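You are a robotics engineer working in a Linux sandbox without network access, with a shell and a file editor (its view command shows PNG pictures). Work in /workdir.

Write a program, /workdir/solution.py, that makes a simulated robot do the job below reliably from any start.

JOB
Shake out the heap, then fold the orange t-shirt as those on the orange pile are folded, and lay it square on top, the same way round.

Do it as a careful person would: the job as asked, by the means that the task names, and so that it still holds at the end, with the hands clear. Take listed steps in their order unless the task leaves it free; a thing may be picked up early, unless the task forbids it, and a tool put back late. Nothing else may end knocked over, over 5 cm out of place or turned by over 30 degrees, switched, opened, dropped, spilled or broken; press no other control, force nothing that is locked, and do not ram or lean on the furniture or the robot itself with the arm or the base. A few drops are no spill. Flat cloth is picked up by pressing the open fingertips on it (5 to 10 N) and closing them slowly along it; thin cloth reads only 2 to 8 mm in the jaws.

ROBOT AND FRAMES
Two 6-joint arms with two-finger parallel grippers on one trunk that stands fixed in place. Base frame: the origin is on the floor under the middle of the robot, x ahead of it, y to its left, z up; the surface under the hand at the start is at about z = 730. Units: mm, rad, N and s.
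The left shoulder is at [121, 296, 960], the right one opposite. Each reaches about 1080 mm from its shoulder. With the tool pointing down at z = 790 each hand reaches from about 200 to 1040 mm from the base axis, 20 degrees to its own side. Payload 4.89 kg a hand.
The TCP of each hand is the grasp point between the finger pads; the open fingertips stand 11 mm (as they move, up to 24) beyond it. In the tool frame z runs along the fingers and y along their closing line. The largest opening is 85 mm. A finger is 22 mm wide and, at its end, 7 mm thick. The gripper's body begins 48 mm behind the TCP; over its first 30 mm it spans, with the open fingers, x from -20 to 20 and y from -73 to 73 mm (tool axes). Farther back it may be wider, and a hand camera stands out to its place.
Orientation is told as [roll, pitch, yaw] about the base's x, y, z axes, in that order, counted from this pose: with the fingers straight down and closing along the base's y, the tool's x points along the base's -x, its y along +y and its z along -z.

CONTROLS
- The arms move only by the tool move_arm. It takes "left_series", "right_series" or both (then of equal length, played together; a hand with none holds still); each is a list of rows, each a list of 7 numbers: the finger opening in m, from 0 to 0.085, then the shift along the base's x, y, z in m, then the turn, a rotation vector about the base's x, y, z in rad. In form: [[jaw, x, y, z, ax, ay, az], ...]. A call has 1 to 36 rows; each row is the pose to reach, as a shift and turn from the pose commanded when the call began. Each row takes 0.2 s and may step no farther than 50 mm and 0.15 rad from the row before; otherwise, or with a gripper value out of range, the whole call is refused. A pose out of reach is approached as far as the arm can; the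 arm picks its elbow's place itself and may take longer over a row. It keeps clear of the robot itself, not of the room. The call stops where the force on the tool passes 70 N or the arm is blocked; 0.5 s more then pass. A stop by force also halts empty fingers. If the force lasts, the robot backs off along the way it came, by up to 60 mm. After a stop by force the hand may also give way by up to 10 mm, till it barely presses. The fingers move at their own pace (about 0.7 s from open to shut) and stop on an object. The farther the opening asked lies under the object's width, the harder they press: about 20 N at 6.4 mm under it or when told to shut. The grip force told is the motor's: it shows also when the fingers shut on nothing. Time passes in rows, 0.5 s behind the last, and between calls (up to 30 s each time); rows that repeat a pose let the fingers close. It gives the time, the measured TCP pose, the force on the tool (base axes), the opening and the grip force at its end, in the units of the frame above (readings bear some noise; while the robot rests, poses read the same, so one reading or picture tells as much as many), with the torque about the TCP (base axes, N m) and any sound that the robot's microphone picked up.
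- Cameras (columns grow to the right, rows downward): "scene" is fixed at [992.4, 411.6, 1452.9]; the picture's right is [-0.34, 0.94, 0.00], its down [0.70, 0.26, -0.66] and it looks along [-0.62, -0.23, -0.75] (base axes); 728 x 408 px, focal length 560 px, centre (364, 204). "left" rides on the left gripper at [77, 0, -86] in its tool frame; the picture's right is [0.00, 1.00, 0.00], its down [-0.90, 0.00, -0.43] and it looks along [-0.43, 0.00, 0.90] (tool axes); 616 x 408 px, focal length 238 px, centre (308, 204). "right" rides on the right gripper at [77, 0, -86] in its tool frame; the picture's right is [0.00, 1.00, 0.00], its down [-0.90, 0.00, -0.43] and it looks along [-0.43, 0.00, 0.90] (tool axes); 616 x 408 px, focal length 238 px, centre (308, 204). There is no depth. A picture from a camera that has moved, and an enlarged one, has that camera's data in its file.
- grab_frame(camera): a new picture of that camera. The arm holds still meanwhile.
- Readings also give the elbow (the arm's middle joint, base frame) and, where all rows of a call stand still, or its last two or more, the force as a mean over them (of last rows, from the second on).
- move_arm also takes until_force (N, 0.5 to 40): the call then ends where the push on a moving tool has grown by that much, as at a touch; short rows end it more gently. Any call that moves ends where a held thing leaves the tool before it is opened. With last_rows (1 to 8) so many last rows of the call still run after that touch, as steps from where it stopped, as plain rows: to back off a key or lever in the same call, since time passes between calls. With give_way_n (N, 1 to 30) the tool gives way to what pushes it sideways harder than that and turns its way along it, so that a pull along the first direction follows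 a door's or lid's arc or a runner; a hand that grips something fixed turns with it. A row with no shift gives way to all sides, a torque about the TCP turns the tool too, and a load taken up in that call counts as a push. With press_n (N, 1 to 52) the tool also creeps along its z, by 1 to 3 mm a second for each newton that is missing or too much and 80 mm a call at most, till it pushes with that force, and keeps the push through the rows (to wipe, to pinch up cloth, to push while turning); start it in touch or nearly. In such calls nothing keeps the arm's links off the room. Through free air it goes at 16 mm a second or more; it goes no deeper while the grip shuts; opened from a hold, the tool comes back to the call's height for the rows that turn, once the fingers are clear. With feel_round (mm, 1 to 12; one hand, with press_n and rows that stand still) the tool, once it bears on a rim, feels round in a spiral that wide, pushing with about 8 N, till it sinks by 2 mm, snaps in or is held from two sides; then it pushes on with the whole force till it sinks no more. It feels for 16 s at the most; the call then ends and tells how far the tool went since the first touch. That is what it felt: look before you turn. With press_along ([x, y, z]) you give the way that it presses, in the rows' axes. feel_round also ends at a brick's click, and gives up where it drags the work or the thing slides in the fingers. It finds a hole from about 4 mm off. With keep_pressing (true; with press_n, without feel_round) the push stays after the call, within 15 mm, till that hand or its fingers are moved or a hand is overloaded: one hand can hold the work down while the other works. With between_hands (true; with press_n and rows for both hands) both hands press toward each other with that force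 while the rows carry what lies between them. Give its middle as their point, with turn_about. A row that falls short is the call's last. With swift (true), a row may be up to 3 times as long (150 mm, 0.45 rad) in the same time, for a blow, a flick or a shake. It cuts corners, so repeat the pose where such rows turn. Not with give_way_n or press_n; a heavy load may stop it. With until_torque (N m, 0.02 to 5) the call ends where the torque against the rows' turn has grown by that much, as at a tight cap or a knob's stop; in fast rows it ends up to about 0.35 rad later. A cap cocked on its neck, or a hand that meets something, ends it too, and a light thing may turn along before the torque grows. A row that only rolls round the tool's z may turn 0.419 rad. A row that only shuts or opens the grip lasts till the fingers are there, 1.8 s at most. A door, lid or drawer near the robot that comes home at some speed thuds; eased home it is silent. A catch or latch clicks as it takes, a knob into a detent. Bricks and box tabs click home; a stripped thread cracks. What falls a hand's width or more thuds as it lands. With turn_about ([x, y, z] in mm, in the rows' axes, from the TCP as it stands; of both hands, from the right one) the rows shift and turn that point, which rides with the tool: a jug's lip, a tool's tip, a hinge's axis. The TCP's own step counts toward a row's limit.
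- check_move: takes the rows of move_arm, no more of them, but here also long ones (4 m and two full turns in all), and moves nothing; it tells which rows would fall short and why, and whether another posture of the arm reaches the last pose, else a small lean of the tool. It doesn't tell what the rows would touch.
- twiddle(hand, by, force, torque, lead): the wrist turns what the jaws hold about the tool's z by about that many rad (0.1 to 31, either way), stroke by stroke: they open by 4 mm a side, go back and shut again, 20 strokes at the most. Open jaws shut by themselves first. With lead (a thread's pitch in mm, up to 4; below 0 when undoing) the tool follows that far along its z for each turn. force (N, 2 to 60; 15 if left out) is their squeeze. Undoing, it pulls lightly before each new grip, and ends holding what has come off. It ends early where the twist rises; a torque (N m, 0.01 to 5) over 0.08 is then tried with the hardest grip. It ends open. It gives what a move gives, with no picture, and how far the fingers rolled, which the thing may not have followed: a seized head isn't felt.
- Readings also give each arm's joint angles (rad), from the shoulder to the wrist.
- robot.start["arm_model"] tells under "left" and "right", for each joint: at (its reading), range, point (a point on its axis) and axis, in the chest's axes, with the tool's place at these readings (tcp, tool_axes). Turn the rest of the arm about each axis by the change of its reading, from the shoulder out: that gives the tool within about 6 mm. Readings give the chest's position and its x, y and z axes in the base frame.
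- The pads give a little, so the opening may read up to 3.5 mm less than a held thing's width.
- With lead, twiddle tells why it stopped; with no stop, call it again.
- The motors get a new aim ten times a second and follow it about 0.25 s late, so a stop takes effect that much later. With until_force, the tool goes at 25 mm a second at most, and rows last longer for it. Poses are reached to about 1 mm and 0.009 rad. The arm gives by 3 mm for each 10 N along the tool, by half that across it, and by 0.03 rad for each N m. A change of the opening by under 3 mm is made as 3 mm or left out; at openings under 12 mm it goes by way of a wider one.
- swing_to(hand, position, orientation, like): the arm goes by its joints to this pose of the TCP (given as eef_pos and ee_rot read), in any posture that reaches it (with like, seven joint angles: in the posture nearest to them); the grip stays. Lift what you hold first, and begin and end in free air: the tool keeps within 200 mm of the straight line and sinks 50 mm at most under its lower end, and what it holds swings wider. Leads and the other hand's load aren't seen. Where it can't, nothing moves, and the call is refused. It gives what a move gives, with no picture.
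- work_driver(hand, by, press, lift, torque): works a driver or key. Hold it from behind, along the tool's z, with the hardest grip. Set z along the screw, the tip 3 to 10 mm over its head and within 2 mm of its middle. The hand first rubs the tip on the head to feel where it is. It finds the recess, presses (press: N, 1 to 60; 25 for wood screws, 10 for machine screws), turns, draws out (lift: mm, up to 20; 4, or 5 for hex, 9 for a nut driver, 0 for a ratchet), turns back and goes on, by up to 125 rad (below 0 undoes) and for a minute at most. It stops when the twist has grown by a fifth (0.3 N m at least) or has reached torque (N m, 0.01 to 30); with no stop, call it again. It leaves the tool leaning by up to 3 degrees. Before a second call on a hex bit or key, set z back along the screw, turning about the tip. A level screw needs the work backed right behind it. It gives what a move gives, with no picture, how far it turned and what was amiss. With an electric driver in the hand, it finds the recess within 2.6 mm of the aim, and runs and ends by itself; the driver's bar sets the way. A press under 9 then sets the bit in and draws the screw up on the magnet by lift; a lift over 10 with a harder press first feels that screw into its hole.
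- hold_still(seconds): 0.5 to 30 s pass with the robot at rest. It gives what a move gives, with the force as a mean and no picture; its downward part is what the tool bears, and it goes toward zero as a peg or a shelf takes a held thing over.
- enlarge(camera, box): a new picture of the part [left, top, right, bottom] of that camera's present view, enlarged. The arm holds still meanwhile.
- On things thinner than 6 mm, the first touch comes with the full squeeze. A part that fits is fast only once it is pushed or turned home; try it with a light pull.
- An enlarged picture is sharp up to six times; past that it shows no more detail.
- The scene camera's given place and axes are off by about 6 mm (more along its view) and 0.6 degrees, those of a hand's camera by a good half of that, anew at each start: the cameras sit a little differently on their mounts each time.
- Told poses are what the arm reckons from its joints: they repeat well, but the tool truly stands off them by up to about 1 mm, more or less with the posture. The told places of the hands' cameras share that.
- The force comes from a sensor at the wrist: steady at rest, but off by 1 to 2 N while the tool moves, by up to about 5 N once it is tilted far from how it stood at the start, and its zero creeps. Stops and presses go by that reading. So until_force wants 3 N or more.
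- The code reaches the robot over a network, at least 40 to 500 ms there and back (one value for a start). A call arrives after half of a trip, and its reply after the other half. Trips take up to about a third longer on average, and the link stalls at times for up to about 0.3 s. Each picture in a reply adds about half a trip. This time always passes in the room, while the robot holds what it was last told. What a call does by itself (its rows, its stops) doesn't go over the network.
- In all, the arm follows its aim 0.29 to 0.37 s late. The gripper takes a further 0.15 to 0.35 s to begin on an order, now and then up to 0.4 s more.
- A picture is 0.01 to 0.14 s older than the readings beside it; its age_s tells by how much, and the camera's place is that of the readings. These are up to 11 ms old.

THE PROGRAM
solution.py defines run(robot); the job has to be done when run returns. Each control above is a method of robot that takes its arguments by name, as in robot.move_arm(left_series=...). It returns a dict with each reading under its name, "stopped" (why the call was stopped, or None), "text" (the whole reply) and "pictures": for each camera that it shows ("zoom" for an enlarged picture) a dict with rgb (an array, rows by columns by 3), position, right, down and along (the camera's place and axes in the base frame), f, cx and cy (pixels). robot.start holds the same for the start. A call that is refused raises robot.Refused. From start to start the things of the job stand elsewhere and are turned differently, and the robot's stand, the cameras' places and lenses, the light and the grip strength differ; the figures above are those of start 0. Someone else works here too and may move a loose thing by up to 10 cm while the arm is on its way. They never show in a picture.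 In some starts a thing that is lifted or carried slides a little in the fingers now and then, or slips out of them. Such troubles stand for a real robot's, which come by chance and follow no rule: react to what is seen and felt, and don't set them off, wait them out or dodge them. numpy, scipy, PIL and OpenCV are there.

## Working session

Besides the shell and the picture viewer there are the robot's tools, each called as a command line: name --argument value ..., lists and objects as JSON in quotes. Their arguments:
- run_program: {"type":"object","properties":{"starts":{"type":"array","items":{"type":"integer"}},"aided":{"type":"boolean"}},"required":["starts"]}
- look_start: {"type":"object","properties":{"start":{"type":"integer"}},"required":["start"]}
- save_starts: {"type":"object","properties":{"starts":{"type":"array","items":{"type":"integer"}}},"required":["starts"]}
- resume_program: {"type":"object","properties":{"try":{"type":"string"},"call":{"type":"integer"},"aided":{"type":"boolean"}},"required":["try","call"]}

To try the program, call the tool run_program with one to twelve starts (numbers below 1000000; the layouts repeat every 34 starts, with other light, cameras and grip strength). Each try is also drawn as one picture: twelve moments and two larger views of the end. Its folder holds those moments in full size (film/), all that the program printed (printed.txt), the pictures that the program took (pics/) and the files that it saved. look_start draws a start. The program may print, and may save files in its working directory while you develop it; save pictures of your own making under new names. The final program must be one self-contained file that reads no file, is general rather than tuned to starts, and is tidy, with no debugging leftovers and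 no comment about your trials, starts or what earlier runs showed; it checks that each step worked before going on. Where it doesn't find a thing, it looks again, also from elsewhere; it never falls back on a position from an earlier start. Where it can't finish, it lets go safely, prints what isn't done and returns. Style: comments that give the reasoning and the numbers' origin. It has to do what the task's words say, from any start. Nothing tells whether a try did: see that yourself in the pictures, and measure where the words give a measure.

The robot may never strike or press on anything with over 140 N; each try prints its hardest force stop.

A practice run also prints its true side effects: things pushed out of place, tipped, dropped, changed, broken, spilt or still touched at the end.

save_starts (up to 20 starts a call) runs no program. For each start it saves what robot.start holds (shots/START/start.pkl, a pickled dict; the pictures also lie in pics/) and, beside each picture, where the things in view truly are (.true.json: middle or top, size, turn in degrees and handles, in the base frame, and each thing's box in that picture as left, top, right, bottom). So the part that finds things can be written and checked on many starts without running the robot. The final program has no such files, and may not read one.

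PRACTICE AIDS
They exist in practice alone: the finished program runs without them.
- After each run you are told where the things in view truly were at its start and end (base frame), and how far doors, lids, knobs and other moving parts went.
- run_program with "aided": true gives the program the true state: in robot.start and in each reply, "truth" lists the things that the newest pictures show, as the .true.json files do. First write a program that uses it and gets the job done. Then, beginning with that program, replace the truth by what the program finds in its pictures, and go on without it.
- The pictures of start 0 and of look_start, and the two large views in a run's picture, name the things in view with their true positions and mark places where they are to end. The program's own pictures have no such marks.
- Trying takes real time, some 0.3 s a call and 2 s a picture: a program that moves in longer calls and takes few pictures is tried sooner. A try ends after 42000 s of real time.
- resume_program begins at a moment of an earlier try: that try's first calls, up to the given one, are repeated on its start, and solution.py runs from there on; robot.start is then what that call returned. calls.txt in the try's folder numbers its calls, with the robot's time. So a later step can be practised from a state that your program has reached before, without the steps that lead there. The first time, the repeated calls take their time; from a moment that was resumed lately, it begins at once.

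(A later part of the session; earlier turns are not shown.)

```bash
cd /workdir && sed -n 1,330p src/d_job.py
```

```text
# ---------------------------------------------------------------- the job

# Where a hand is out of the other's way; the right one is also out of the view.
PARKED = {"left": Pose(above((420, 640), 350), tool(0.0), 40), "right": Pose(above((350, -320), 250), tool(0.5), 40)}

MODES = {(468, 72, 1098): 'stack', (561, 14, 1049): 'hem', (561, 16, 994): 'stack', (470, 62, 1065): 'strip', (561, 5, 997): 'hem', (559, 32, 1030): 'stack', (558, 41, 1066): 'pack', (560, 10, 1067): 'hem', (467, 84, 1037): 'strip', (561, -4, 1044): 'stack', (467, 82, 1069): 'strip', (381, 69, 1079): 'pack'}  # DEV

class Job:
    def __init__(self, robot):
        self.robot = robot
        self.hands = Hands(robot)
        self.camera_error = np.zeros(2)
        self.near = self.right = None  # the table's edges
        self.pile = None
        self.wall = None  # the y at which other things begin, left of the pile
        self.over_pile = False  # the shirt has been carried there
        self.shots = 0  # DEV
        self.mode, self.forced = MODES.get(tuple(round(v) for v in robot.start["right_eef_pos"])), False  # DEV
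  # DEV
    def force(self, mode):  # DEV
        if mode == self.mode:  # DEV
            self.forced = True  # DEV
            raise Setback("FORCED " + mode)  # DEV

    # ------------------------------------------------------------ looking

    def picture(self, xy, box, yaw=math.pi / 2, height=640):
        """An enlarged picture, straight down from the left hand's camera at that place."""
        rot = tool(yaw, -CAMERA_TILT)
        tip = above(xy, height) - rot.apply([-77, 0, 86 + TIP])
        self.hands.move(*self.hands.way_to({"left": Pose(tip, rot, 85), "right": PARKED["right"]}))
        reply = self.robot.enlarge(camera="left", box=box)
        picture = reply["pictures"]["zoom"]
        picture = dict(picture, position=np.array(picture["position"]) - [*self.camera_error, 0])
        self.hands.calls += 1  # DEV
        self.shots += 1  # DEV
        pickle.dump(dict(picture, truth=reply.get("truth")), open("p%02d.pkl" % self.shots, "wb"))  # DEV
        log("picture", self.shots, [(x["own_corners"], x["neck"], x["lies_open"], x["top_z"]) for x in (reply.get("truth") or []) if x["name"] == "orange t-shirt"])  # DEV
        return picture

    def outlines(self, picture, height, without=None):
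        """The patches of cloth over the table; the floor beyond its edges is nearly as orange."""
        rgb = colours(picture, height)
        eye, rise = picture["position"][:2], picture["position"][2] - TABLE_Z
        ground = eye + (GRID - eye) * rise / (rise - height)
        mask = is_orange(*rgb) & (ground[..., 0] > self.near + 2) & (ground[..., 1] > self.right + 2)
        if without is not None:
            mask &= ~without
        return [Outline(patch, rgb) for patch in patches(mask)]

    def align_camera(self):
        """The camera sits a little off on its mount. Turned half round, it errs by as much the other way."""
        place = np.array([460.0, 380.0])  # near the shoulder, where the hand can turn at that height
        cell = np.round((place - GRID[0, 0]) / CELL).astype(int)
        window = np.s_[cell[0] - 56:cell[0] + 200, cell[1] - 50:cell[1] + 50]  # what the fingers hide in neither view
        turned, usual = (np.log(colours(self.picture(place, WIDE_BOX, yaw), 0)[1][window] + 10)
                         for yaw in (-math.pi / 2, math.pi / 2))
        shift, match = cv2.phaseCorrelate(turned, usual, cv2.createHanningWindow(usual.shape[::-1], cv2.CV_64F))
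        if match > 0.1 and math.hypot(*shift) * CELL < 50:
            self.camera_error = np.array(shift[::-1]) * CELL / 2
        log("camera error", self.camera_error, 100 * match)  # DEV

    def survey(self):
        self.align_camera()
        for y in (260, 60, 460, 160):
            picture = self.picture((600, y), WIDE_BOX)
            self.near = self.near or table_edge(picture, 0, (600, y - 100))
            self.right = table_edge(picture, 1, (600, y)) or GRID[0, 0, 1]
            found = self.near and self.find_pile(picture, 40)
            self.pile = found and self.measure_pile(found)
            if self.pile:
                break
        else:
            raise Setback("the pile of folded shirts was not found")
        self.feel_pile()
        log("survey", self.near, self.right, self.pile, self.pile.left_edge())  # DEV

    def find_pile(self, picture, height):
        """Folded shirts make a well filled rectangle with the print nearer to the fold than to the collar."""
        for outline in self.outlines(picture, height):
            if outline.face_up:
                print_middle = outline.print.mean(0)
                middle, axis, length, width, filled = outline.box(unit(outline.points.mean(0) - print_middle))
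                log("pile?", middle, axis, length, width, 100 * filled, print_middle, len(outline.print) * 4)  # DEV
                if filled > 0.82 and 200 < length < 270 and 160 < width < 230:
                    return Pile(middle, axis, length, width, height, print_middle)
        return None

    def measure_pile(self, guess):
        return self.find_pile(self.pile_picture(guess), guess.height)

    def pile_picture(self, pile):
        return self.picture(pile.middle, CLOSE_BOX, height=540)

    def feel_pile(self):
        """The pile's height, by a touch: there is no depth in the pictures."""
        start = Pose(above(self.pile.middle, 125), tool(math.pi / 2), 0)
        self.hands.move(*self.hands.way_to({"left": start}))
        self.hands.move({"left": Pose(above(self.pile.middle, 10))}, pace=12, until_force=3.5)
        height = self.hands.pose["left"].tip[2] - TABLE_Z
        self.hands.move({"left": start._replace(jaw=40)})
        self.pile = self.pile._replace(height=height)

    def look(self, height=5.0):
        """The shirt's outline in the lane left of the pile, true for an edge at that height."""
        for shift in (0, -200, 220):
            picture = self.picture((self.near + 330, self.pile.left_edge() + 385 + shift), WIDE_BOX)
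            if self.pile_has_moved(picture):
                self.pile = self.measure_pile(self.pile) or self.pile
                picture = self.picture((self.near + 330, self.pile.left_edge() + 385 + shift), WIDE_BOX)
            self.wall = self.wall or self.find_wall(picture)
            found = self.outlines(picture, height, self.pile.hides(picture, height, 6))
            if found and found[0].area > 6000:
                log("look: area", found[0].area, "print", len(found[0].print) * 4, "wall", self.wall)  # DEV
                return found[0]
        raise Setback("the shirt was not found on the table")

    def pile_has_moved(self, picture):
        """Whether anything but plain cloth shows where the pile's top was, outside its print."""
        rgb = colours(picture, self.pile.height)
        plain = self.pile._replace(height=0).hides(picture, 0, -14) & (distance(GRID, self.pile.print_middle) > 75)
        return (plain & (rgb.sum(0) > 0) & ~is_orange(*rgb)).sum() * CELL ** 2 > 1200

    def find_wall(self, picture):
        """Where the lane ends on the left: at what is much darker than the table, or blue."""
        r, g, b = rgb = colours(picture, 0)
        edge = self.pile.left_edge()
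        searched = (abs(GRID[..., 0] - picture["position"][0]) < 250) & (GRID[..., 1] > edge + 400) & (rgb.sum(0) > 0)
        grey = np.median(rgb.max(0)[searched])
        thing = searched & ((rgb.max(0) < 0.3 * grey) & ~is_orange(r, g, b) | (b > 1.5 * r) & (b > 1.2 * g))
        return GRID[ndimage.binary_opening(thing, iterations=4)][:, 1].min(initial=edge + 520)

    # ------------------------------------------------------------ shaking out

    def shake_out(self, last):
        """Goes on till the shirt lies flat with the print up; gives the spots and grips for its first fold.

        last tells how it lies: in a "heap", "folded", or laid by "one" hand, by its "top", by "two" or by the "hem".
        """
        streak = 0  # lays by two hands since it last hung from one
        for _ in range(20):
            shirt = self.look()
            hem = last in ("two", "hem") and shirt.hem()
            flat = hem and shirt.laid_flat(*hem)
            try:
                crease = flat and shirt.face_up and self.find_crease(shirt, hem[0], *flat)
                if crease:
                    return crease
                if hem:
                    last = self.lay_with_hem_in_sight(shirt, *hem, last, flat, streak)
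                else:
                    last = self.lay_in_search_of_hem(shirt, last, streak)
            except Setback as setback:
                print("While shaking out:", setback)
                log("SETBACK", setback)  # DEV
                last = "one" if self.put_down() else "heap"
            streak = streak + 1 if last in ("two", "hem") else 0
        raise Setback("the shirt could not be laid flat")

    def lay_in_search_of_hem(self, shirt, last, streak):
        tips = self.two_corners(shirt, last, streak)
        if tips is not None and self.lay_by_corners(shirt, tips):
            return "two"
        if last == "folded":
            # Its collar lies to the left. At the other end, the folds would pass for the hem's corners.
            self.lay_by_one(shirt, self.pile.middle)
            return "top"
        self.lay_by_one(shirt, self.one_hand_way()[1] if last in ("one", "top") else shirt.points.mean(0))
        return "one"

    def lay_with_hem_in_sight(self, shirt, corners, up, last, flat, streak):
        if streak < 8:
            # Laid by its sleeves, the shirt has its shoulders hanging over the print: no telling which side is up.
            if (flat or last == "two") and self.lay_by_hem(corners, up, last == "hem" and not shirt.face_up):
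                return "hem"
            # The body is a tube. Pinched beside its seams, it stays rolled round till it hangs from its top again.
            sleeves = [shirt.extreme(side * across(up) + 0.4 * up) for side in (1, -1)]
            depth = (np.mean(sleeves, 0) - np.mean(corners, 0)) @ up
            if distance(*sleeves) > SHIRT_WIDTH + 20 and self.lay_by_corners(shirt, sleeves, depth + 10):
                return "two"
        self.lay_by_one(shirt, np.mean(corners, 0))
        return "top"

    @staticmethod
    def two_corners(shirt, last, streak):
        """The two corners to take next, or None."""
        if last == "one":
            # Only corners are more than 440 mm apart: both sleeves, or a sleeve and the far hem corner.
            tips = shirt.ends()
            return tips if distance(*tips) > 440 else None
        if last != "two" or streak > 2:
            return None
        # Laid by a sleeve and a hem corner, the other sleeve lies farthest, on the side of that hem corner.
        held = [shirt.extreme(side * LEFT - 0.6 * AHEAD) for side in (1, -1)]
        offsets = shirt.rim - np.mean(held, 0)
        far = shirt.rim[np.argmax(offsets[:, 0] + 0.25 * abs(offsets[:, 1]))]
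        other = max(held, key=lambda tip: distance(tip, far))
        return [far, other] if shirt.is_corner(far) and distance(far, other) > 290 else None

    def lay_by_one(self, shirt, point):
        """Lifts the shirt by the tip that lies farthest from point, shakes it and lays it out long."""
        rim = shirt.rim[distance(shirt.rim, point).argsort()[::-1]]
        while len(rim):
            outward = shirt.outward(rim[0])
            spots = {"left": self.pile.beside(rim[0] - 10 * outward)}
            grips = choose_grips(spots, {"left": heading(outward)})
            if grips:
                log("ONE", spots)  # DEV
                self.hands.pinch(spots, grips)
                return self.lay_long("left")
            rim = rim[distance(rim, rim[0]) > 60]
        raise Setback("the shirt lies out of reach")

    def one_hand_way(self):
        """A diagonal of the lane: from before the pile's left edge to where only the left hand reaches."""
        start = np.array([max(self.near + 90, 330), self.pile.left_edge() + 20])
        return start, start + (390, 380)

    def lay_long(self, hand):
        start, end = self.one_hand_way()
        if hand == "right":
            end = start + (470, 100)
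        now = self.hands.pose[hand]
        arm = Arm(hand, now.tip, now.rot)
        yaw = min((heading(end - start) + side * math.pi / 2 for side in (-1, 1)),
                  key=lambda option: abs(arm.heading + arm.roll - option))

        def at(height):
            return {hand: Pose(above(start, height), tool(yaw))}

        # 620 mm lifts the longest diagonal (510) clear of the table, and of the pile.
        half = self.hands.way_to(at(620))[-2][hand]
        self.hands.carry({hand: Pose(now.tip + 60 * UP), "pace": 35},
                         {hand: half._replace(tip=above(half.tip, 420))}, at(620),
                         *shakes(at, 620, 130, 2), {}, at(525), {hand: Pose(above(end, 14)), "pace": 70}, pace=90)
        self.hands.let_go()

    def take_two(self, spots, closings, jaw=40.0):
        """Pinches both spots, the left hand the one more to the left; gives their Span, or None if out of reach."""
        order = sorted(range(2), key=lambda k: 0.3 * spots[k][0] - spots[k][1])
        for order in (order, order[::-1]):
            places = {hand: self.pile.beside(spots[k]) for hand, k in zip(HANDS, order)}
            turn = wrap(math.pi / 2 - heading(places["left"] - places["right"]))
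            grips = abs(turn) < 2.0 and choose_grips(places, {hand: closings[k] for hand, k in zip(HANDS, order)}, turn)
            if grips:
                self.hands.pinch(places, grips, jaw)
                return Span(self.hands, grips)
        return None

    def draw_down(self, span, end, way, hang, drag, shake_steps=()):
        """Lays what hangs from the span, moving along way (+-AHEAD); the part that lies is dragged smooth."""
        start = end - way * (hang + drag)
        lean = -0.45 * way  # the fingers trail, so that the pinched edge falls forward
        self.hands.carry(*shake_steps, span.at(start, hang + 40), {}, {}, pace=85)
        self.hands.carry(span.at(start + 10 * way, hang), span.at(end - (0.6 * drag + 25) * way, 45, lean=lean),
                         dict(span.at(end, 13, lean=lean), pace=30), pace=55)
        self.hands.let_go(way)

    def lay_by_corners(self, shirt, tips, hang=0.0):
        """Hangs the shirt between two tips, drawn taut, shakes it and lays it down toward the robot."""
        outwards = [shirt.outward(tip) for tip in tips]
        log("TWO", tips[0], tips[1])  # DEV
        span = self.take_two([tip - 10 * out for tip, out in zip(tips, outwards)], [heading(out) for out in outwards])
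        if span is None:
            return False
        hang = max(hang, 335)  # from the line of the sleeve tips down to the hem
        middle = np.array([640.0, self.pile.left_edge() + 225])
        span.gap -= 15
        self.hands.carry(*span.hoist(middle, hang + 50, 150), {}, pace=90)
        left, right = (self.hands.pose[hand].tip for hand in HANDS)
        self.hands.carry({"right": Pose(right - [0, max(560 - span.gap, 10), 0])}, pace=10, until_force=3.5)
        span.gap = distance(left, self.hands.pose["right"].tip) - 16
        middle[1] = min(middle[1], self.wall - 40 - span.gap / 2)
        log("taut", span.gap)  # DEV
        end = np.array([max(self.near + 70, 345), middle[1]])
        self.draw_down(span, end, -AHEAD, hang, 40, [span.at(middle, hang + 50)] + shakes(
            lambda height: span.at(middle, height), hang + 50, 120, 2))
        return True

    def lay_by_hem(self, corners, up, turn_over):
        """Hangs the shirt from its hem and lays it flat.

        Pinched along the hem, the cloth leaves the fingers sideways and lies down as it was. To be turned
        over it must leave them straight down, so it is then pinched across the hem.
        """
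        along = unit(corners[1] - corners[0])
        inset, closing = (15, up) if turn_over else (9, along)
        log("HEM", turn_over)  # DEV
        spots = [corners[0] + inset * along + 8 * up, corners[1] - inset * along + 8 * up]
        span = self.take_two(spots, [heading(closing)] * 2, 38)
        if span is None:
            return False
        # What was on top faces the way that up points, as turned with the span; drawn away from it, it stays on top.
        facing = direction(heading(up) + math.pi / 2 - span.angle)[0] * (-1 if turn_over else 1)
        edge = self.pile.left_edge()
        if facing < 0:
            way, end = AHEAD, np.array([max(self.near + 25, 295) + SHIRT_LENGTH, edge + 205])
        else:
            way, end = -AHEAD, np.array([max(self.near + 70, 380), edge + 230])
        hang = SHIRT_LENGTH - 5
        middle = np.array([np.clip(end[0] - way[0] * hang, 430, 660), end[1]])
        span.gap = min(span.gap + 6, SHIRT_WIDTH)
        self.draw_down(span, end, way, hang, 35, span.hoist(middle, hang + 60, 200) + shakes(
            lambda height: span.at(middle, height), hang + 60, 110, 2))
        return True

    def put_down(self):
        """After a setback: lays what is still held out in the lane and frees the hands; tells if there was any."""
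        holding = [hand for hand in HANDS if self.hands.holds(hand)][:1]
        idle = [hand for hand in HANDS if hand not in holding]
        try:
            self.hands.move({hand: Pose(jaw=40) for hand in idle}, {}, {},
                            {hand: Pose(above(pose.tip, max(pose.tip[2] - TABLE_Z, 110)))
                             for hand, pose in self.hands.pose.items()})
            if holding:
                self.hands.move(*self.hands.way_to({hand: PARKED[hand] for hand in idle}))
                self.lay_long(holding[0])
        except Setback:
            self.hands.let_go()
            return False
        return bool(holding)

    # ------------------------------------------------------------ folding

    def fold_width(self):
        """The folds open a little while the pack hangs, by 10 mm where it is held and 25 mm at its ends."""
        return self.pile.width - 16

    def find_crease(self, shirt, corners, collar, axis):
        """Spots and grips at both ends of the fold line on the table's right, and the axis; None if out of reach."""
```

```bash
cd /workdir && sed -n 330,600p src/d_job.py
```

```text
        """Spots and grips at both ends of the fold line on the table's right, and the axis; None if out of reach."""
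        half = self.fold_width() / 2
        inner, outer = sorted(corners, key=lambda corner: -corner[1])
        along, side = unit(outer - inner), across(axis) * -np.sign(across(axis)[1])
        up = across(along) * np.sign(across(along) @ axis)
        # At the hem, front and back are not sewn together and may end 10 mm apart: the pinch has to take both.
        spots = {"left": shirt.edge_at(collar + half * side, axis) - 13 * axis,
                 "right": shirt.edge_at((inner + outer) / 2 + half * along, -up) + 22 * up}
        turn = wrap(math.pi / 2 - heading(spots["left"] - spots["right"]))
        grips = abs(axis[0]) > 0.8 and choose_grips(spots, {"left": heading(side), "right": heading(along)}, turn, 0.4)
        return (spots, grips, axis) if grips else None

    def fold_first_side(self, spots, grips, axis):
        """Lifts the shirt along that line and lays it on its face, collar to the left; gives the way it was drawn."""
        log("CREASE", spots, grips)  # DEV
        self.hands.pinch(spots, grips, 40)
        span = Span(self.hands, grips)
        span.gap += 8  # a slack line would hang in swags, which lie down as pleats
        way = AHEAD if axis[0] < 0 else -AHEAD  # where the print faces after the turn
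        edge = self.pile.left_edge()
        # The hem needs a finger's room beside the pile, and the left hand 30 mm beside what ends the lane.
        hem_hand = edge + np.clip(self.wall - edge - 416, 34, 54)
        # Drawn away from the robot, it must start at x = 270 or more: nearer, the left elbow crowds the right wrist.
        end = np.array([np.clip(self.near + 405, 660, 700) if way[0] > 0 else 460, hem_hand + span.gap / 2])
        hang = SLEEVE_REACH + self.fold_width() / 2
        middle = np.array([np.clip(end[0] - way[0] * hang, 430, 660), end[1]])
        self.draw_down(span, end, way, hang - 5, 70, span.hoist(middle, hang + 70, 150) + shakes(
            lambda height: span.at(middle, height), hang + 70, 70, 1))
        return way

    def fold_second_side(self, way):
        """Folds the free side over by its sleeve and its hem corner, until nothing lies outside the fold line."""
        for attempt in range(3):
            shirt = self.look()
            ys = np.arange(shirt.rim[:, 1].min() + 50, shirt.rim[:, 1].max() - 60, 10)
            crease = np.array([shirt.edge_at(np.array([0.0, y]), way) for y in ys])
            if len(crease) < 25 or shirt.face_up:
                raise Setback("the shirt does not lie flat on its face")
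            line = np.polyfit(ys, crease[:, 0], 1)
            up = unit([line[0], 1])
            free = across(up) * way[0]
            origin = np.array([np.polyval(line, ys[0]), ys[0]])
            along, side = (shirt.rim - origin) @ up, (shirt.rim - origin) @ free
            length, along = np.ptp(along), along - along.min()
            fold = self.fold_width()
            log("side: length", length, "crease", side.min(), np.std(crease[:, 0] - np.polyval(line, ys)), "out hem", (side - fold)[along < 120].max(), "out sleeve", (side - fold)[along > 200].max())  # DEV
            if side.min() < -15 or length < SHIRT_LENGTH - 12:
                raise Setback("the first fold is not straight")
            if side[along < 120].max() > (SHIRT_WIDTH + fold) / 2 + 30:
                raise Setback("front and back have come apart at the hem")
            spots, ends = {}, {}
            for hand, part, lead, inset in (("right", along < 120, -1.0, 9 * up - 6 * free),
                                            ("left", along > 200, 0.0, -12 * up - 12 * free)):
                if (side - fold)[part].max() > 16:
                    k = np.argmax(np.where(part & (side - fold > 12), side + lead * along, -np.inf))
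                    spots[hand] = shirt.edge_at(shirt.rim[k] + inset, free) - 9 * free
                    ends[hand] = spots[hand] - 2 * free * max((spots[hand] - origin) @ free - fold - 4, 12)
            if not spots:
                return shirt
            grips = attempt < 2 and choose_grips(spots, dict.fromkeys(spots, heading(free)))
            if not grips:
                break
            log("SIDE", spots, ends)  # DEV
            self.hands.pinch(spots, grips, 36)
            self.hands.carry(*self.arch(spots, ends, 12, 0.42), {}, pace=32)
            self.hands.let_go(0.5 * -free)
        raise Setback("the second side stays unfolded")

    @staticmethod
    def arch(starts, ends, landing, rise):
        """Steps of a fold. Under a roof of up to 45 degrees the cloth hangs plumb and doesn't pull on what lies."""
        return [{hand: Pose(above(start + share * (ends[hand] - start),
                                  4 + share * (landing - 4) + lift * rise * distance(start, ends[hand])))
                 for hand, start in starts.items()}
                for share, lift in ((0.1, 0.3), (0.4, 0.93), (0.6, 0.93), (0.9, 0.3), (1, 0))]

    @staticmethod
    def end_spots(shirt, middle, up, depth, inset):
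        """Spots at both corners of the end that up points away from, the far one first."""
        along, side = (shirt.points - middle) @ up, (shirt.points - middle) @ across(up)
        sides = np.percentile(side[abs(along - along.min() - 30) < 18], (1, 99)) + (inset, -inset)
        return [shirt.edge_at(middle + offset * across(up), -up) + depth * up for offset in sides]

    def fold_in_half(self, strip):
        """Folds the hem up to the collar."""
        middle, up, length, width, filled = strip.box(LEFT)
        spots = dict(zip(HANDS, self.end_spots(strip, middle, up, 12, 15)))
        # Rolled, the outer finger reaches the table beside the strip and takes its lowest layer too. It leans
        # toward the pile then, as far as leaves 20 mm for the finger between the hem and the pile's top edge.
        room = min(self.pile.gap_to(spot - 12 * up) for spot in spots.values())
        scoop = np.clip((room - 20) / self.pile.height, 0, 0.2)
        grips = choose_grips(spots, dict.fromkeys(HANDS, heading(up)), slew=0.4, scoop=scoop)
        log("HALF", length, width, filled, "room", room, spots, grips)  # DEV
        if not grips:
            raise Setback("the hem lies out of reach")
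        self.hands.pinch(spots, grips, 40, 10)
        self.force("hem")  # DEV
        # The inner finger takes the cloth 32 mm from the hem and draws the strip back by 20 mm. The pack
        # is made 20 mm shorter than the pile: it gains as much as its fold rounds out and when it is lifted.
        travel = 2 * (length - 32 - (self.pile.length - 20))
        starts = {hand: self.hands.pose[hand].tip[:2] for hand in HANDS}
        # Where the right hand would not reach the collar, the strip is first drawn toward it.
        pull = next(pull for pull in range(0, 300, 10)
                    if distance(starts["right"] + (travel - pull) * up, BASE["right"][:2]) < 1030)
        steps = self.arch({hand: start - pull * up for hand, start in starts.items()},
                          {hand: start + (travel - pull) * up for hand, start in starts.items()}, 24, 0.42)
        if pull:
            # Dragged from 160 mm up, the strip doesn't rub on the pile; its sag (a catenary) takes up 76 mm.
            steps[:1] = [{hand: Pose(above(start + shift * up, height)) for hand, start in starts.items()}
                         for shift, height in ((max(18 - pull, 0), 60), (76 - pull, 160))]
        steps[0] = {hand: pose._replace(rot=tool(*grips[hand][:2])) for hand, pose in steps[0].items()}  # unrolled
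        log("travel", travel, "pull", pull)  # DEV
        self.hands.carry(*steps, {}, pace=38)
        self.hands.let_go(0.5 * up)

    # ------------------------------------------------------------ stacking

    def stack(self):
        """Lifts the pack by both corners of its fold and draws it onto the pile from the collar's end."""
        self.pile = self.measure_pile(self.pile) or self.pile
        pack = self.look(14)
        pile = self.pile
        middle, up, length, width, filled = pack.box(LEFT)
        log("PACK", length, width, filled)  # DEV
        if abs(length - pile.length) > 24 or width > pile.width + 14 or filled < 0.85:
            raise Setback("the pack is not square")
        # The pinch must take all eight layers, to hold the flaps in. So the hands are rolled: one finger
        # stands on the table outside the fold, the other on the pack, 18 mm higher.
        spots = self.end_spots(pack, middle, up, 12, 23)
        turn = wrap(heading(pile.axis) - heading(-up))
        spots = dict(zip(HANDS, spots if turn > 0 else spots[::-1]))
        grips = choose_grips(spots, dict.fromkeys(HANDS, heading(up)), turn, 0.2, scoop=0.35)
        if not grips:
            raise Setback("the pack lies out of reach")
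        log("pack spots", spots, grips)  # DEV
        self.hands.pinch(spots, grips, 52, 12)
        self.over_pile = True
        span = Span(self.hands, grips)
        span.gap += 5
        angle = heading(across(pile.axis) * np.sign(pile.axis[0]))
        hang = length + 14

        def at(along, height):
            return span.at(pile.middle + along * pile.axis, pile.height + height, angle, 0.4 * pile.axis)

        # The collar first hangs behind the pile's edge and is drawn up over it, so that it can't curl under.
        beyond, end = pile.length / 2 + 30, 32 - pile.length / 2
        steps = span.hoist(pile.middle + beyond * pile.axis, pile.height + hang + 35, hang + 25, angle)
        self.hands.carry(*steps[:-1], at(beyond, hang + 35), {}, {}, pace=40)
        pickle.dump(self.robot.grab_frame(camera="scene")["pictures"]["scene"], open("hang%02d.pkl" % self.shots, "wb"))  # DEV
        self.hands.calls += 1  # DEV
        self.hands.carry(at(beyond, hang - 18), at(beyond - 50, hang - 25), at(end + 70, 110), at(end + 20, 35),
                         dict(at(end, 16), pace=15), {}, pace=30)
        self.hands.let_go(-pile.axis, 44, 16)  # the fold swells to 30 mm, and the fingers must not drag it

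    def pat_down(self):
        """Two light touches with the open hand settle the loose collar end; 4 N leave no dent."""
        pile = self.pile

        def at(along, height):
            tip = above(pile.middle + along * pile.axis, pile.height + height)
            return {"left": Pose(tip, tool(heading(pile.axis)), 80)}

        with suppress(Setback):  # what counts is the picture that follows
            self.hands.move(*self.hands.way_to({**at(50, 90), "right": PARKED["right"]}), at(50, 42))
            for along, onward in ((50, [at(50, 42), at(15, 42)]), (15, [at(15, 60)])):
                self.hands.move(at(along, -8), pace=8, until_force=4)
                self.hands.move(*onward)

    def check_stack(self):
        """Raises Setback unless the shirt keeps within the pile's outline, its print where the pile's was."""
        pile = self.pile
        found = self.outlines(self.pile_picture(pile), pile.height + 12)
        if not found or not found[0].face_up:
            raise Setback("no print shows on the pile")
        shirt, frame = found[0], np.array([pile.axis, across(pile.axis)])
        rim = (shirt.rim - pile.middle) @ frame.T
        overhang = np.array([rim.max(0), -rim.min(0)]) - np.array([pile.length, pile.width]) / 2
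        shift = frame @ (shirt.print.mean(0) - pile.print_middle)
        sides = rim[abs(rim[:, 0]) < pile.length / 2 - 30, 1]
        bulge = max(side.max() - np.median(side) for side in (sides[sides > 0], -sides[sides < 0]))
        log("FINAL overhang far, left, near, right", overhang.ravel(), "print shift", shift, "bulge", bulge, len(found[0].print) * 4)  # DEV
        self.views()  # DEV
        # The job allows 25 mm in size and edges and 15 mm for what sticks out. The pile's outline lacks 4 mm all
        # round (its lower edges), and the round fold of a new pack puts the print 12 mm nearer to the collar.
        if overhang.sum(0).max() > 27 or overhang.max() > 22 or abs(shift - (12, 0)).max() > 25 or bulge > 14:
            raise Setback("the shirt does not lie square on the pile")

    def views(self):  # DEV
        views = [self.robot.grab_frame(camera="scene")["pictures"]["scene"]["rgb"]]  # DEV
        self.hands.calls += 1  # DEV
        for yaw, xy in ((-math.pi / 2 + 0.1, (30, 270)), (math.pi, (290, 0))):  # DEV
            try:  # DEV
                rot = tool(yaw + math.pi, 0.25) if False else tool(math.atan2(-xy[1], -xy[0]) + math.pi, 0.0)  # DEV
                rot = tool(math.atan2(-xy[1], -xy[0]), 0.2)  # DEV
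                tip = above(self.pile.middle + xy, 330) - rot.apply([-77, 0, 86 + TIP])  # DEV
                if Arm("left", tip, rot).room > 0 and abs(Arm("left", tip, rot).roll) < 2.9:  # DEV
                    self.hands.move(*self.hands.way_to({"left": Pose(tip, rot, 85)}))  # DEV
                    views.append(self.robot.enlarge(camera="left", box=[158, 60, 458, 259])["pictures"]["zoom"]["rgb"])  # DEV
                    self.hands.calls += 1  # DEV
            except Setback:  # DEV
                pass  # DEV
        pickle.dump(views, open("views%02d.pkl" % self.shots, "wb"))  # DEV
  # DEV
    def start_over(self):
        """Brings the shirt of a spoilt fold back to the lane, from the hands or from the pile."""
        laid_out = self.put_down()
        if self.over_pile and not laid_out:
            spots = {"left": self.pile.middle - 50 * self.pile.axis}
            try:
                self.hands.pinch(spots, choose_grips(spots, {"left": 0.0}), 40, self.pile.height + 20)
                self.lay_long("left")
                laid_out = True
            except Setback:
                laid_out = self.put_down()
        self.over_pile = False
        return "one" if laid_out else "folded"

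    def do(self, rounds):
        self.survey()
        last = "heap"
        for rounds_left in reversed(range(rounds)):
            try:
                crease = self.shake_out(last)
                if self.forced:  # DEV
                    return print("RECOVERED from", self.mode)  # DEV
                way = self.fold_first_side(*crease)
                strip = self.fold_second_side(way)
                self.force("strip")  # DEV
                self.fold_in_half(strip)
                self.force("pack")  # DEV
                self.stack()
                self.pat_down()
                self.check_stack()
                self.force("stack")  # DEV
                return
            except Setback as setback:
                log("ROUND", setback)  # DEV
                if not rounds_left:
                    raise
                print("Starting over:", setback)
                last = self.start_over()


def run(robot):
    job = Job(robot)
    try:
        job.do(rounds=4)
    except (Setback, robot.Refused) as setback:
        log("SETBACK", traceback.format_exc())  # DEV
        job.put_down()
        print("Not done: the shirt is not folded neatly on the pile, because", setback)
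    except Exception:  # DEV
        log(traceback.format_exc())  # DEV
```

```bash
cd /workdir && cat src/c_sight.py; cat dev/build.sh; ls dev; cat dev/t1.py
```

```text
# ---------------------------------------------------------------- seeing

# Pictures are redrawn as seen from straight above, on a grid that covers all that the arms reach.
CELL = 2.0
GRID = np.stack(np.meshgrid(np.arange(150, 1100, CELL), np.arange(-360, 900, CELL), indexing="ij"), -1)
CAMERA_TILT = 0.44  # a hand's camera looks toward the fingers by so many rad
WIDE_BOX, CLOSE_BOX = [100, 0, 516, 276], [188, 124, 428, 283]  # the open fingers only reach into their corners


def top_view(picture, height, image):
    """image (in the picture's pixels) on GRID, true for what lies at that height; 0 outside the picture."""
    rays = np.dstack([GRID, np.full(GRID.shape[:2], TABLE_Z + height)]) - picture["position"]
    scale = picture["f"] / np.maximum(rays @ picture["along"], 1.0)
    column = picture["cx"] - 0.5 + scale * (rays @ picture["right"])
    row = picture["cy"] - 0.5 + scale * (rays @ picture["down"])
    return cv2.remap(image, column.astype(np.float32), row.astype(np.float32), cv2.INTER_LINEAR)


def colours(picture, height):
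    """The top view's red, green and blue, with the colour cast taken out by the grey of the table."""
    rgb = np.moveaxis(top_view(picture, height, cv2.GaussianBlur(picture["rgb"], (0, 0), 0.8)).astype(float), -1, 0)
    grey = (rgb.min(0) > 0.7 * rgb.max(0)) & (rgb.max(0) > 60) & (rgb.max(0) < 240)
    cast = np.median(rgb[:, grey] / rgb[1, grey], axis=1) if grey.any() else np.ones(3)
    return np.where(rgb < 250, rgb / cast[:, None, None], rgb)


def is_orange(r, g, b):
    """By ratios, which hold in light and shade (about r : g : b = 10 : 5 : 2.5) until the sun clips the red."""
    return ((r > 28) & (r - b > 0.42 * r) & (g - b > 0.10 * (r - b)) & (r - g > 0.2 * (r - b))
            | (r > 235) & (r - b > 52))


def patches(mask):
    """The mask's connected patches, the largest first, without threads and without the gaps that the print leaves."""
    filled = ndimage.binary_fill_holes(ndimage.binary_closing(mask, iterations=3))
    labels, _ = ndimage.label(ndimage.binary_opening(filled, np.ones((4, 4))))
    sizes = np.bincount(labels.ravel())[1:]
    return [labels == k + 1 for k in np.argsort(-sizes)[:4] if sizes[k] * CELL ** 2 > 1500]


def table_edge(picture, axis, start):
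    """Going down that axis of GRID from start, the first straight border that is not the mat's or a shirt's."""
    r, g, b = rgb = colours(picture, 0)
    ignored = ndimage.binary_dilation((g > 1.2 * r) | (r > 2.4 * b) & (r > 120) | (rgb.sum(0) == 0), iterations=4)
    level = np.log(rgb + 10)
    step = np.abs(np.roll(level, 2, axis + 1) - np.roll(level, -2, axis + 1)).max(0)
    along = GRID[..., 1 - axis]
    band = (abs(along - start[1 - axis]) < 260) & ~ignored
    share = ((step > 0.16) & band).sum(1 - axis) / np.maximum(band.sum(1 - axis), 200)
    places = GRID[..., axis].max(1 - axis)
    found = places[(share > 0.6) & (places < start[axis])]
    return found.max() - 3 if len(found) else None


class Outline:
    """A patch of orange cloth: its points, its rim and the points of white print on it."""

    def __init__(self, mask, rgb):
        inner = ndimage.binary_erosion(mask, iterations=4)
        self.points = GRID[mask]
        self.rim = GRID[mask & ~ndimage.binary_erosion(mask)]
        self.print = GRID[inner & (rgb.min(0) > 0.68 * rgb.max(0)) & ~is_orange(*rgb)]
        self.area = len(self.points) * CELL ** 2
        self.face_up = len(self.print) * CELL ** 2 > 1200  # the whole print has 6000 mm2

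    def extreme(self, toward):
        return self.rim[np.argmax(self.rim @ toward)]

    def outward(self, tip):
        return unit(tip - self.points[distance(self.points, tip) < 45].mean(0))

    def is_corner(self, tip):
        """A straight edge fills half of a circle round it, a square corner a quarter."""
        return (distance(self.points, tip) < 40).sum() * CELL ** 2 < 0.40 * math.pi * 40 ** 2

    def ends(self):
        hull = cv2.convexHull(self.rim.astype(np.float32))[:, 0].astype(float)
        spans = distance(hull[:, None], hull)
        return hull[list(np.unravel_index(spans.argmax(), spans.shape))]

    def box(self, toward):
        """The least rectangle round it: middle, the axis nearest to toward, length and width, share filled."""
        middle, _, degrees = cv2.minAreaRect(self.rim.astype(np.float32))
        axis = max((direction(math.radians(degrees + 90 * k)) for k in range(4)), key=lambda a: a @ toward)
        length, width = np.ptp(self.rim @ axis) + CELL, np.ptp(self.rim @ across(axis)) + CELL
        return np.array(middle, float), axis, length, width, self.area / (length * width)

    def edge_at(self, point, toward):
        """Where the line through point along toward leaves the cloth."""
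        offsets = self.points - point
        on_line = abs(offsets @ across(toward)) < 5
        if not on_line.any():
            raise Setback("the shirt is not where its outline leads one to expect")
        return point + toward * (offsets[on_line] @ toward).max()

    def hem(self):
        """The hem's two corners and the direction to the collar, if the hem lies open; else None.

        No other part of the shirt ends in a rectangle as wide as the body and 150 mm deep.
        """
        points, best, most = self.points[::3], None, 0.86
        for angle in np.arange(0, 2 * math.pi, 0.05):
            up = direction(angle)
            depth, side = points @ up - (self.rim @ up).min(), points @ across(up)
            width = np.ptp(side[depth < 150])
            filled = 3 * CELL ** 2 * (depth < 150).sum() / (150 * max(width, 1))
            if abs(width - SHIRT_WIDTH) < 48 and filled > most:
                best, most = up, filled
        if best is None:
            return None
        end = self.rim[self.rim @ best < (self.rim @ best).min() + 150]
        return [end[np.argmax(end @ (side * across(best) - best))] for side in (1, -1)], best

    def collar(self, hem_middle, up):
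        """Fits the line of collar and shoulders: the middle of the collar's points, its axis, the mean misfit."""
        sides = np.arange(-120, 121, 4)
        fits = []
        for turn in np.arange(-0.24, 0.25, 0.04):
            axis = direction(heading(up) + turn)
            origin = hem_middle + SHIRT_LENGTH * up
            bins = np.clip(np.round((self.rim - origin) @ across(axis) / 4).astype(int) + 50, 0, 100)
            skyline = np.full(101, -200.0)
            np.maximum.at(skyline, bins, (self.rim - origin) @ axis)
            for shift in range(-64, 65, 4):
                misses = skyline[(sides + shift) // 4 + 50] + shoulder_drop(sides)
                level = np.median(misses)
                fits.append((np.abs(misses - level).mean(), origin + shift * across(axis) + level * axis, axis))
        misfit, middle, axis = min(fits, key=lambda fit: fit[0])
        return middle, axis, misfit

    def laid_flat(self, corners, up):
        """The collar's middle and axis if the shirt has its full size and its print in the middle; else None."""
        middle = np.mean(corners, 0)
        collar, axis, misfit = self.collar(middle, up)
        print_off = abs((self.print.mean(0) - middle) @ across(unit(collar - middle))) if self.face_up else 0
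        # Drooping sleeves hide up to 8 % of the area, and pinched corners curl in by up to 12 mm each.
        whole = (self.area > 0.89 * SHIRT_AREA and distance(collar, middle) > SHIRT_LENGTH - 16
                 and distance(*corners) > SHIRT_WIDTH - 30)
        log("hem", corners[0], corners[1], "collar", collar, "misfit", misfit, "length", distance(collar, middle), self.face_up, "off", float(print_off), whole)  # DEV
        return (collar, axis) if whole and misfit < 5 and print_off < 15 else None


def shoulder_drop(side):
    """How far the shirt's top edge lies under the collar's points, which stand 48 mm from the middle."""
    return np.where(np.abs(side) < 48, 10 * (1 - (side / 48) ** 2), 0.5 * (np.abs(side) - 48))


class Pile(namedtuple("Pile", "middle axis length width height print_middle")):
    """The pile's outline; its axis points to the collar."""

    def hides(self, picture, height, margin):
        """The cells of a top view for that height which the pile covers, grown by margin."""
        corners = self.middle + np.array([
            i * (self.length / 2 + margin) * self.axis + j * (self.width / 2 + margin) * across(self.axis)
            for i in (1, -1) for j in (1, -1)])
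        eye, rise = picture["position"][:2], picture["position"][2] - TABLE_Z
        seen = np.vstack([eye + (corners - eye) * (rise - height) / (rise - level) for level in (0, self.height)])
        cells = np.round((seen - GRID[0, 0]) / CELL)[:, ::-1].astype(np.int32)
        return cv2.fillConvexPoly(np.zeros(GRID.shape[:2], np.uint8), cv2.convexHull(cells), 1) > 0

    def gap_to(self, point):
        offsets = abs(np.array([self.axis, across(self.axis)]) @ (point - self.middle))
        return np.linalg.norm(np.maximum(offsets - (self.length / 2, self.width / 2), 0))

    def beside(self, point):
        """point, moved to the left till open fingers there (up to 35 mm from it) stay off the pile."""
        while self.gap_to(point) < 42:
            point = point + 2 * LEFT
        return point

    def left_edge(self):
        return self.middle[1] + (self.length * abs(self.axis[1]) + self.width * abs(self.axis[0])) / 2


#!/bin/bash
cd /workdir
cat src/a_head.py src/b_arms.py src/c_sight.py src/d_job.py > solution.py
if [ "$1" = final ]; then grep -v '# DEV$' solution.py | sed -e :a -e '/^\n*$/{$d;N;ba' -e '}' > /tmp/s.py; cp /tmp/s.py solution.py; fi
python3 -m py_compile solution.py && wc -l solution.py
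all.py
base.py
build.sh
caps.py
caps2.py
common.py
e1.py
e2.py
e3.py
e4.py
e5.py
e6.py
e7.py
e8.py
fake.py
fake2.py
fake3.py
feas.py
fin.py
fin2.py
flat.py
lay.py
leaf.py
lib.py
mk.sh
mont.py
obl.py
op.py
sheet.py
stages.py
t1.py
t2.py
t3.py
t4.py
t5.py
t6.py
taper.py
tile.py
tv.py
v1.py
zoom.py
import sys; sys.path.insert(0,'/workdir/dev')
import fake3 as F, os, time, numpy as np, traceback
m=F.load()
def trial(start,flip,face,verbose=False):
    os.makedirs('/tmp/fk%d'%os.getpid(),exist_ok=True); os.chdir('/tmp/fk%d'%os.getpid())
    if os.path.exists('log.txt'): os.remove('log.txt')
    r=F.Fake(start,m); job=m.Job(r); job.mode=None; out=[]
    def stage(tag,f,*a):
        r.tag=tag; r.maxlean=0; t=time.process_time(); c=r.s['clock']; res=f(*a)
        out.append('%s %.0fs cpu%.1f l%.1f'%(tag,r.s['clock']-c,time.process_time()-t,r.maxlean)); return res
    try:
        stage('survey',job.survey)
        sh=stage('look',job.look)
        stage('one',job.lay_by_one,sh,sh.points.mean(0))
        p=r.released['left']; d=m.unit([-390,-380])
        r.put([(0,10),(300,70),(400,60),(490,5),(420,-40),(330,-70),(0,-10)],p,d)
        sh=job.look(); tips=job.two_corners(sh,'one',0)
        ok=stage('two',job.lay_by_corners,sh,tips)
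        assert ok,'two'
        mid=(r.released['left']+r.released['right'])/2
        # sleeves state: hem far
        r.put([(0,150),(253,156),(300,230),(335,235),(345,0),(335,-235),(300,-230),(253,-156),(0,-150)],mid+[335,0],(-1,0),face)
        sh=job.look(); corners,up=stage('hemfind',sh.hem)
        assert stage('hem',job.lay_by_hem,corners,up,not face),'hem'
        mid=(r.released['left']+r.released['right'])/2
        u=(-1,0) if mid[0]>600 else (1,0)
        r.put(F.TEE,mid,u,True)
        sh=job.look(); hem=sh.hem()
        if face:
            got=stage('top',job.lay_with_hem_in_sight,sh,*hem,'hem',None,1); assert got=='two',got
            r.put(F.TEE,mid,u,True)
        else:
            stage('onetop',job.lay_with_hem_in_sight,sh,*hem,'hem',None,9)
            r.put(F.TEE,mid,u,True)
        res=stage('flat',job.shake_out,'hem')
        way=stage('crease',job.fold_first_side,*res)
        L,R=r.released['left'],r.released['right']
        s=way[0]  # free side lies toward -way
        # face down, collar +y; local b = across(up) = -x
        poly=[(0,-82*s),(400,-82*s),(427,-48*s),(417,0),(427,48*s),(386,130*s),(325,238*s),(245,195*s),(253,156*s),(0,156*s)]
        o=R+[-s*82,-22]
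        r.put(poly,o,(0,1))
        strip=[(0,-82*s),(400,-82*s),(427,-48*s),(417,0),(427,48*s),(400,83*s),(0,83*s)]
        lg=job.hands.let_go
        def let_go(*a):
            lg(*a); r.put(strip,o+[-s*18,0],(0,1))
        job.hands.let_go=let_go
        sh=stage('side',job.fold_second_side,way)
        job.hands.let_go=lg
        stage('half',job.fold_in_half,sh)
        mid=(r.released['left']+r.released['right'])/2
        r.put([(0,83),(195,84),(213,48),(213,-48),(195,-84),(0,-83)],mid-[0,190],(0,1),False,14)
        stage('stack',job.stack)
        rel=r.released
        stage('pat',job.pat_down)
        out.append('rel %s'%np.round((rel['left']+rel['right'])/2-job.pile.middle))
    except Exception as e:
        out.append('FAIL '+r.tag+' '+repr(e)); 
        if not isinstance(e,(m.Setback,)): traceback.print_exc()
    print(start,'face',face,'| '.join(out),'T',round(r.s['clock']))
    if verbose: os.system('grep -v "  call" log.txt | sed "s/np.float64//g" | cut -c1-260')
if __name__=='__main__':
    for s in map(int,sys.argv[2:]):
        for face in (True,False): trial(s,0,face,sys.argv[1]=='v')
```

```bash
cd /workdir && python3 dev/fin2.py runs/022_start{239,244,255,263}; cat dev/fin2.py
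```

```text
"""Per stack: the close top picture, the hanging pack and the side views."""
import pickle,cv2,numpy as np,sys,glob
rows=[]
for d in sys.argv[1:]:
    for f in sorted(glob.glob(d+'/views*.pkl')):
        n=int(f[-6:-4]); V=pickle.load(open(f,'rb'))
        a=cv2.resize(pickle.load(open(d+'/p%02d.pkl'%n,'rb'))['rgb'],(616,408))[:,90:526].copy()
        cv2.putText(a,d[5:]+' %d'%n,(5,20),0,0.7,(255,255,0),2)
        hs=[h for h in sorted(glob.glob(d+'/hang*.pkl')) if int(h[-6:-4])<n]
        ims=[a]+([pickle.load(open(hs[-1],'rb'))['rgb'][:,:436]] if hs else [])+[cv2.resize(v,(616,408))[:,90:526] for v in V[1:]]
        while len(ims)<4: ims.append(np.zeros_like(a))
        rows.append(np.hstack(ims))
cv2.imwrite('view/a.png',cv2.resize(np.vstack(rows),None,fx=0.8,fy=0.8,interpolation=cv2.INTER_AREA)[...,::-1])
```

View /workdir/view/a.png

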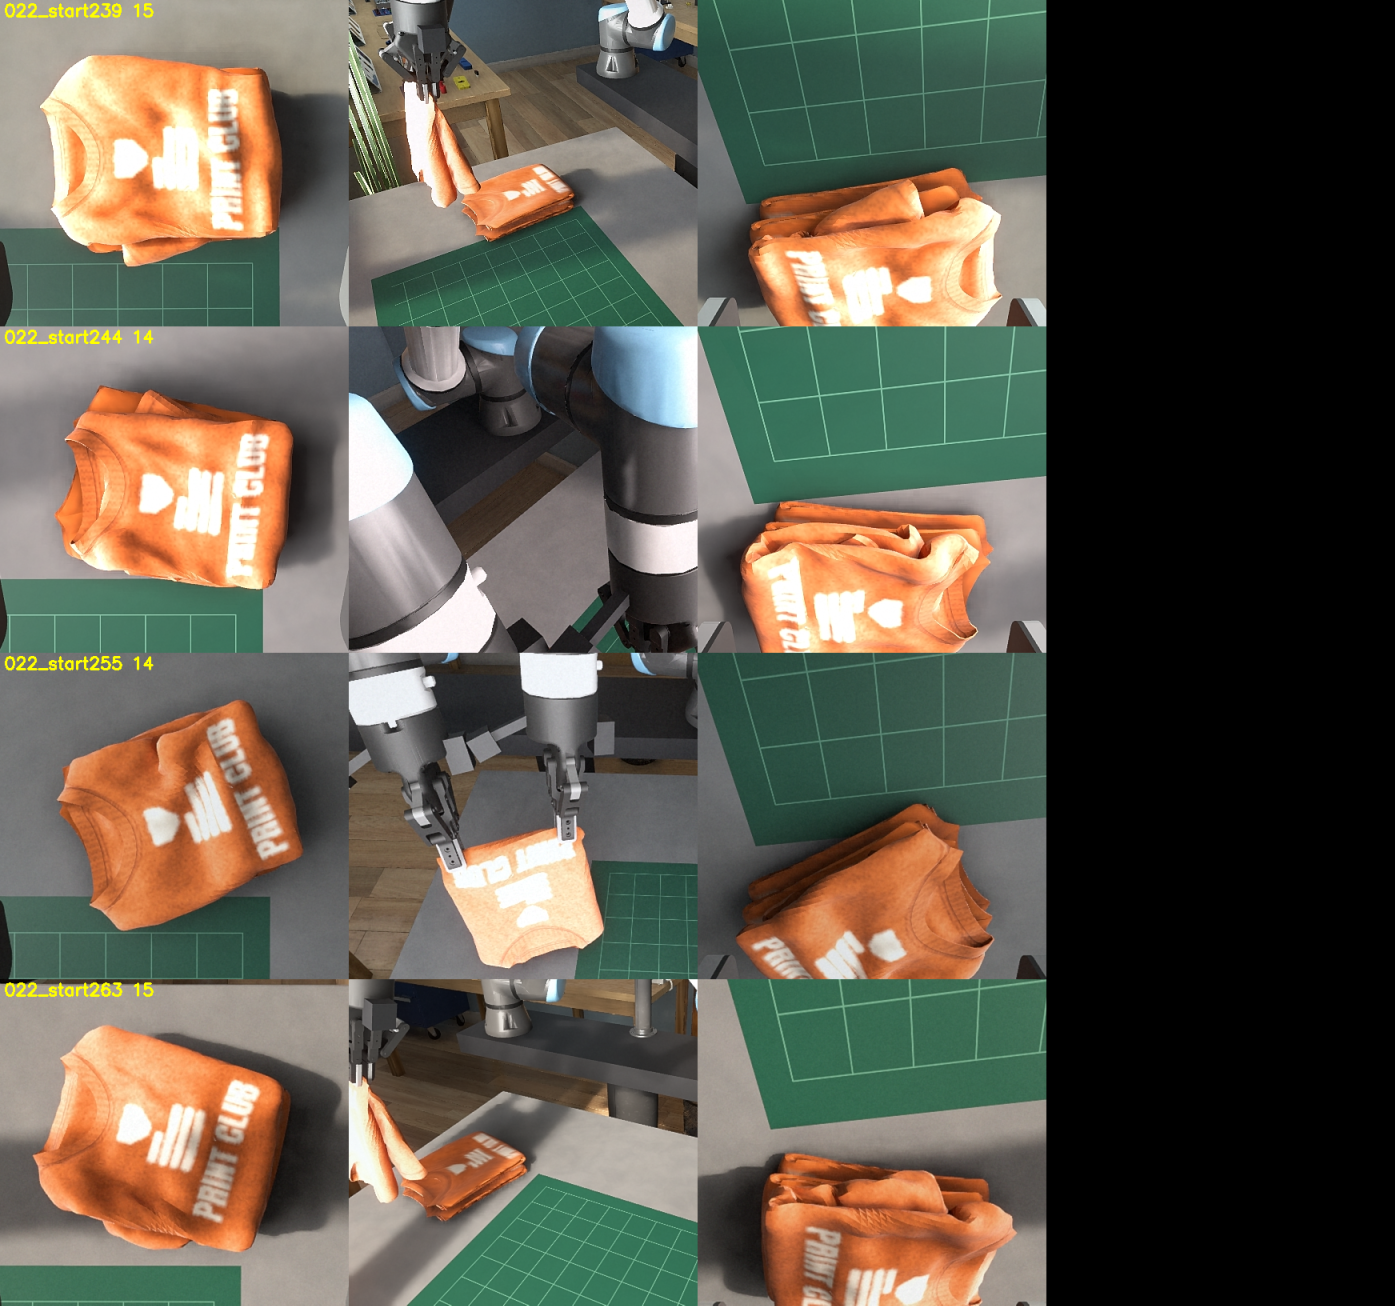

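```bash
cd /workdir && for r in 020 022; do for d in runs/${r}_start*; do echo $d $(grep -h -E "^(HALF|PACK|FINAL)" $d/log.txt | sed -e 's/np.float64//g' | sed -E 's/\{.*//' | tr '\n' '|' | cut -c1-330); done; done
```

```text
runs/020_start204 HALF 450.0 166.0 0.9 room 31.6 |PACK 220.3 173.9 0.9|FINAL overhang far, left, near, right [2.1, -3.3, 15.4, 2.7] print shift [5.3, 4.1] bulge 7.1 5304|
runs/020_start206 HALF 447.4 170.4 0.9 room 27.5 |PACK 229.6 173.1 0.9|FINAL overhang far, left, near, right [6.8, -2.9, 15.0, 3.6] print shift [14.6, 0.4] bulge 3.9 5480|
runs/020_start207 HALF 437.2 168.8 0.9 room 30.9 |PACK 219.3 168.7 0.9|FINAL overhang far, left, near, right [11.0, -1.0, -5.0, 1.0] print shift [31.9, 7.7] bulge 6.0 6400|HALF 441.9 161.0 0.9 room 38.9 |PACK 214.0 166.0 0.9|FINAL overhang far, left, near, right [9.0, -1.0, 3.0, -3.0] print shift [12.7, 10.2] bulge 4.0 5488|
runs/020_start209 HALF 447.4 168.3 0.9 room 35.5 |PACK 221.3 173.5 0.9|FINAL overhang far, left, near, right [3.0, 5.0, 13.7, 10.9] print shift [4.0, 10.4] bulge 15.5 6168|HALF 444.2 167.1 0.9 room 33.6 |PACK 222.2 171.1 0.9|FINAL overhang far, left, near, right [13.0, 3.4, 4.8, 2.2] print shift [23.7, 3.2] bulge 5.6 5688|
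runs/020_start211 HALF 442.2 169.7 0.9 room 25.7 |PACK 214.2 169.0 0.9|FINAL overhang far, left, near, right [-0.6, -4.3, 7.4, -3.0] print shift [5.3, 5.7] bulge 2.6 6392|
runs/020_start212 HALF 451.3 171.1 0.9 room 29.7 |PACK 230.0 172.0 0.9|FINAL overhang far, left, near, right [7.0, -3.0, 13.0, -1.0] print shift [14.9, 2.8] bulge 4.0 5184|
runs/020_start213 HALF 448.9 172.5 0.9 room 36.9 |PACK 225.6 177.1 0.9|FINAL overhang far, left, near, right [12.2, 2.9, 4.6, 2.3] print shift [17.6, -5.7] bulge 7.2 5908|
runs/020_start214 HALF 446.7 166.9 0.9 room 29.2 |PACK 225.5 172.5 0.9|FINAL overhang far, left, near, right [4.5, -3.1, 12.6, 1.8] print shift [13.3, 6.6] bulge 3.8 5436|
runs/020_start218 HALF 448.9 167.8 0.9 room 33.5 |PACK 224.3 165.1 0.9|FINAL overhang far, left, near, right [11.3, -2.2, 10.5, 2.0] print shift [18.9, 4.2] bulge 3.6 5284|
runs/020_start219 HALF 452.9 173.6 0.9 room 22.5 |PACK 225.5 176.1 0.9|FINAL overhang far, left, near, right [12.4, 1.0, 12.9, 0.8] print shift [18.8, 2.6] bulge 4.8 5940|
runs/020_start220 HALF 438.9 164.8 0.9 room 37.4 |PACK 212.4 166.5 0.9|FINAL overhang far, left, near, right [8.6, -1.3, -3.7, 0.9] print shift [19.2, 6.3] bulge 4.9 5176|
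runs/020_start237 HALF 456.6 172.9 0.9 room 26.0 |PACK 219.5 172.3 0.9|FINAL overhang far, left, near, right [15.0, -0.1, 1.1, -3.0] print shift [21.2, 17.7] bulge 3.9 6304|
runs/022_start239 HALF 446.0 164.0 0.9 room 25.5 |PACK 227.0 169.1 0.9|FINAL overhang far, left, near, right [5.0, 11.0, -1.5, 16.5] print shift [36.6, -1.2] bulge 14.1 7864|
runs/022_start242 HALF 451.2 179.5 0.9 room 23.0 |
runs/022_start244 HALF 446.0 170.0 0.9 room 35.1 |PACK 218.6 175.9 0.9|FINAL overhang far, left, near, right [-3.7, 3.1, 13.0, -0.7] print shift [4.5, 9.6] bulge 5.6 6308|
runs/022_start249
runs/022_start250 HALF 443.2 173.2 0.9 room 31.0 |
runs/022_start255 HALF 450.9 171.3 0.9 room 20.0 |PACK 232.6 174.1 0.9|FINAL overhang far, left, near, right [-3.2, 4.6, 6.4, -2.9] print shift [6.4, 3.4] bulge 3.9 5732|
runs/022_start257 HALF 447.6 174.8 0.9 room 35.7 |
runs/022_start258 HALF 445.6 165.1 0.9 room 37.3 |
runs/022_start260
runs/022_start263 HALF 446.7 174.6 0.9 room 32.3 |PACK 220.3 177.2 0.9|FINAL overhang far, left, near, right [18.4, 13.1, -3.9, 9.2] print shift [34.3, -10.2] bulge 12.1 6476|
runs/022_start266
runs/022_start271 HALF 443.9 172.4 0.9 room 28.4 |
```

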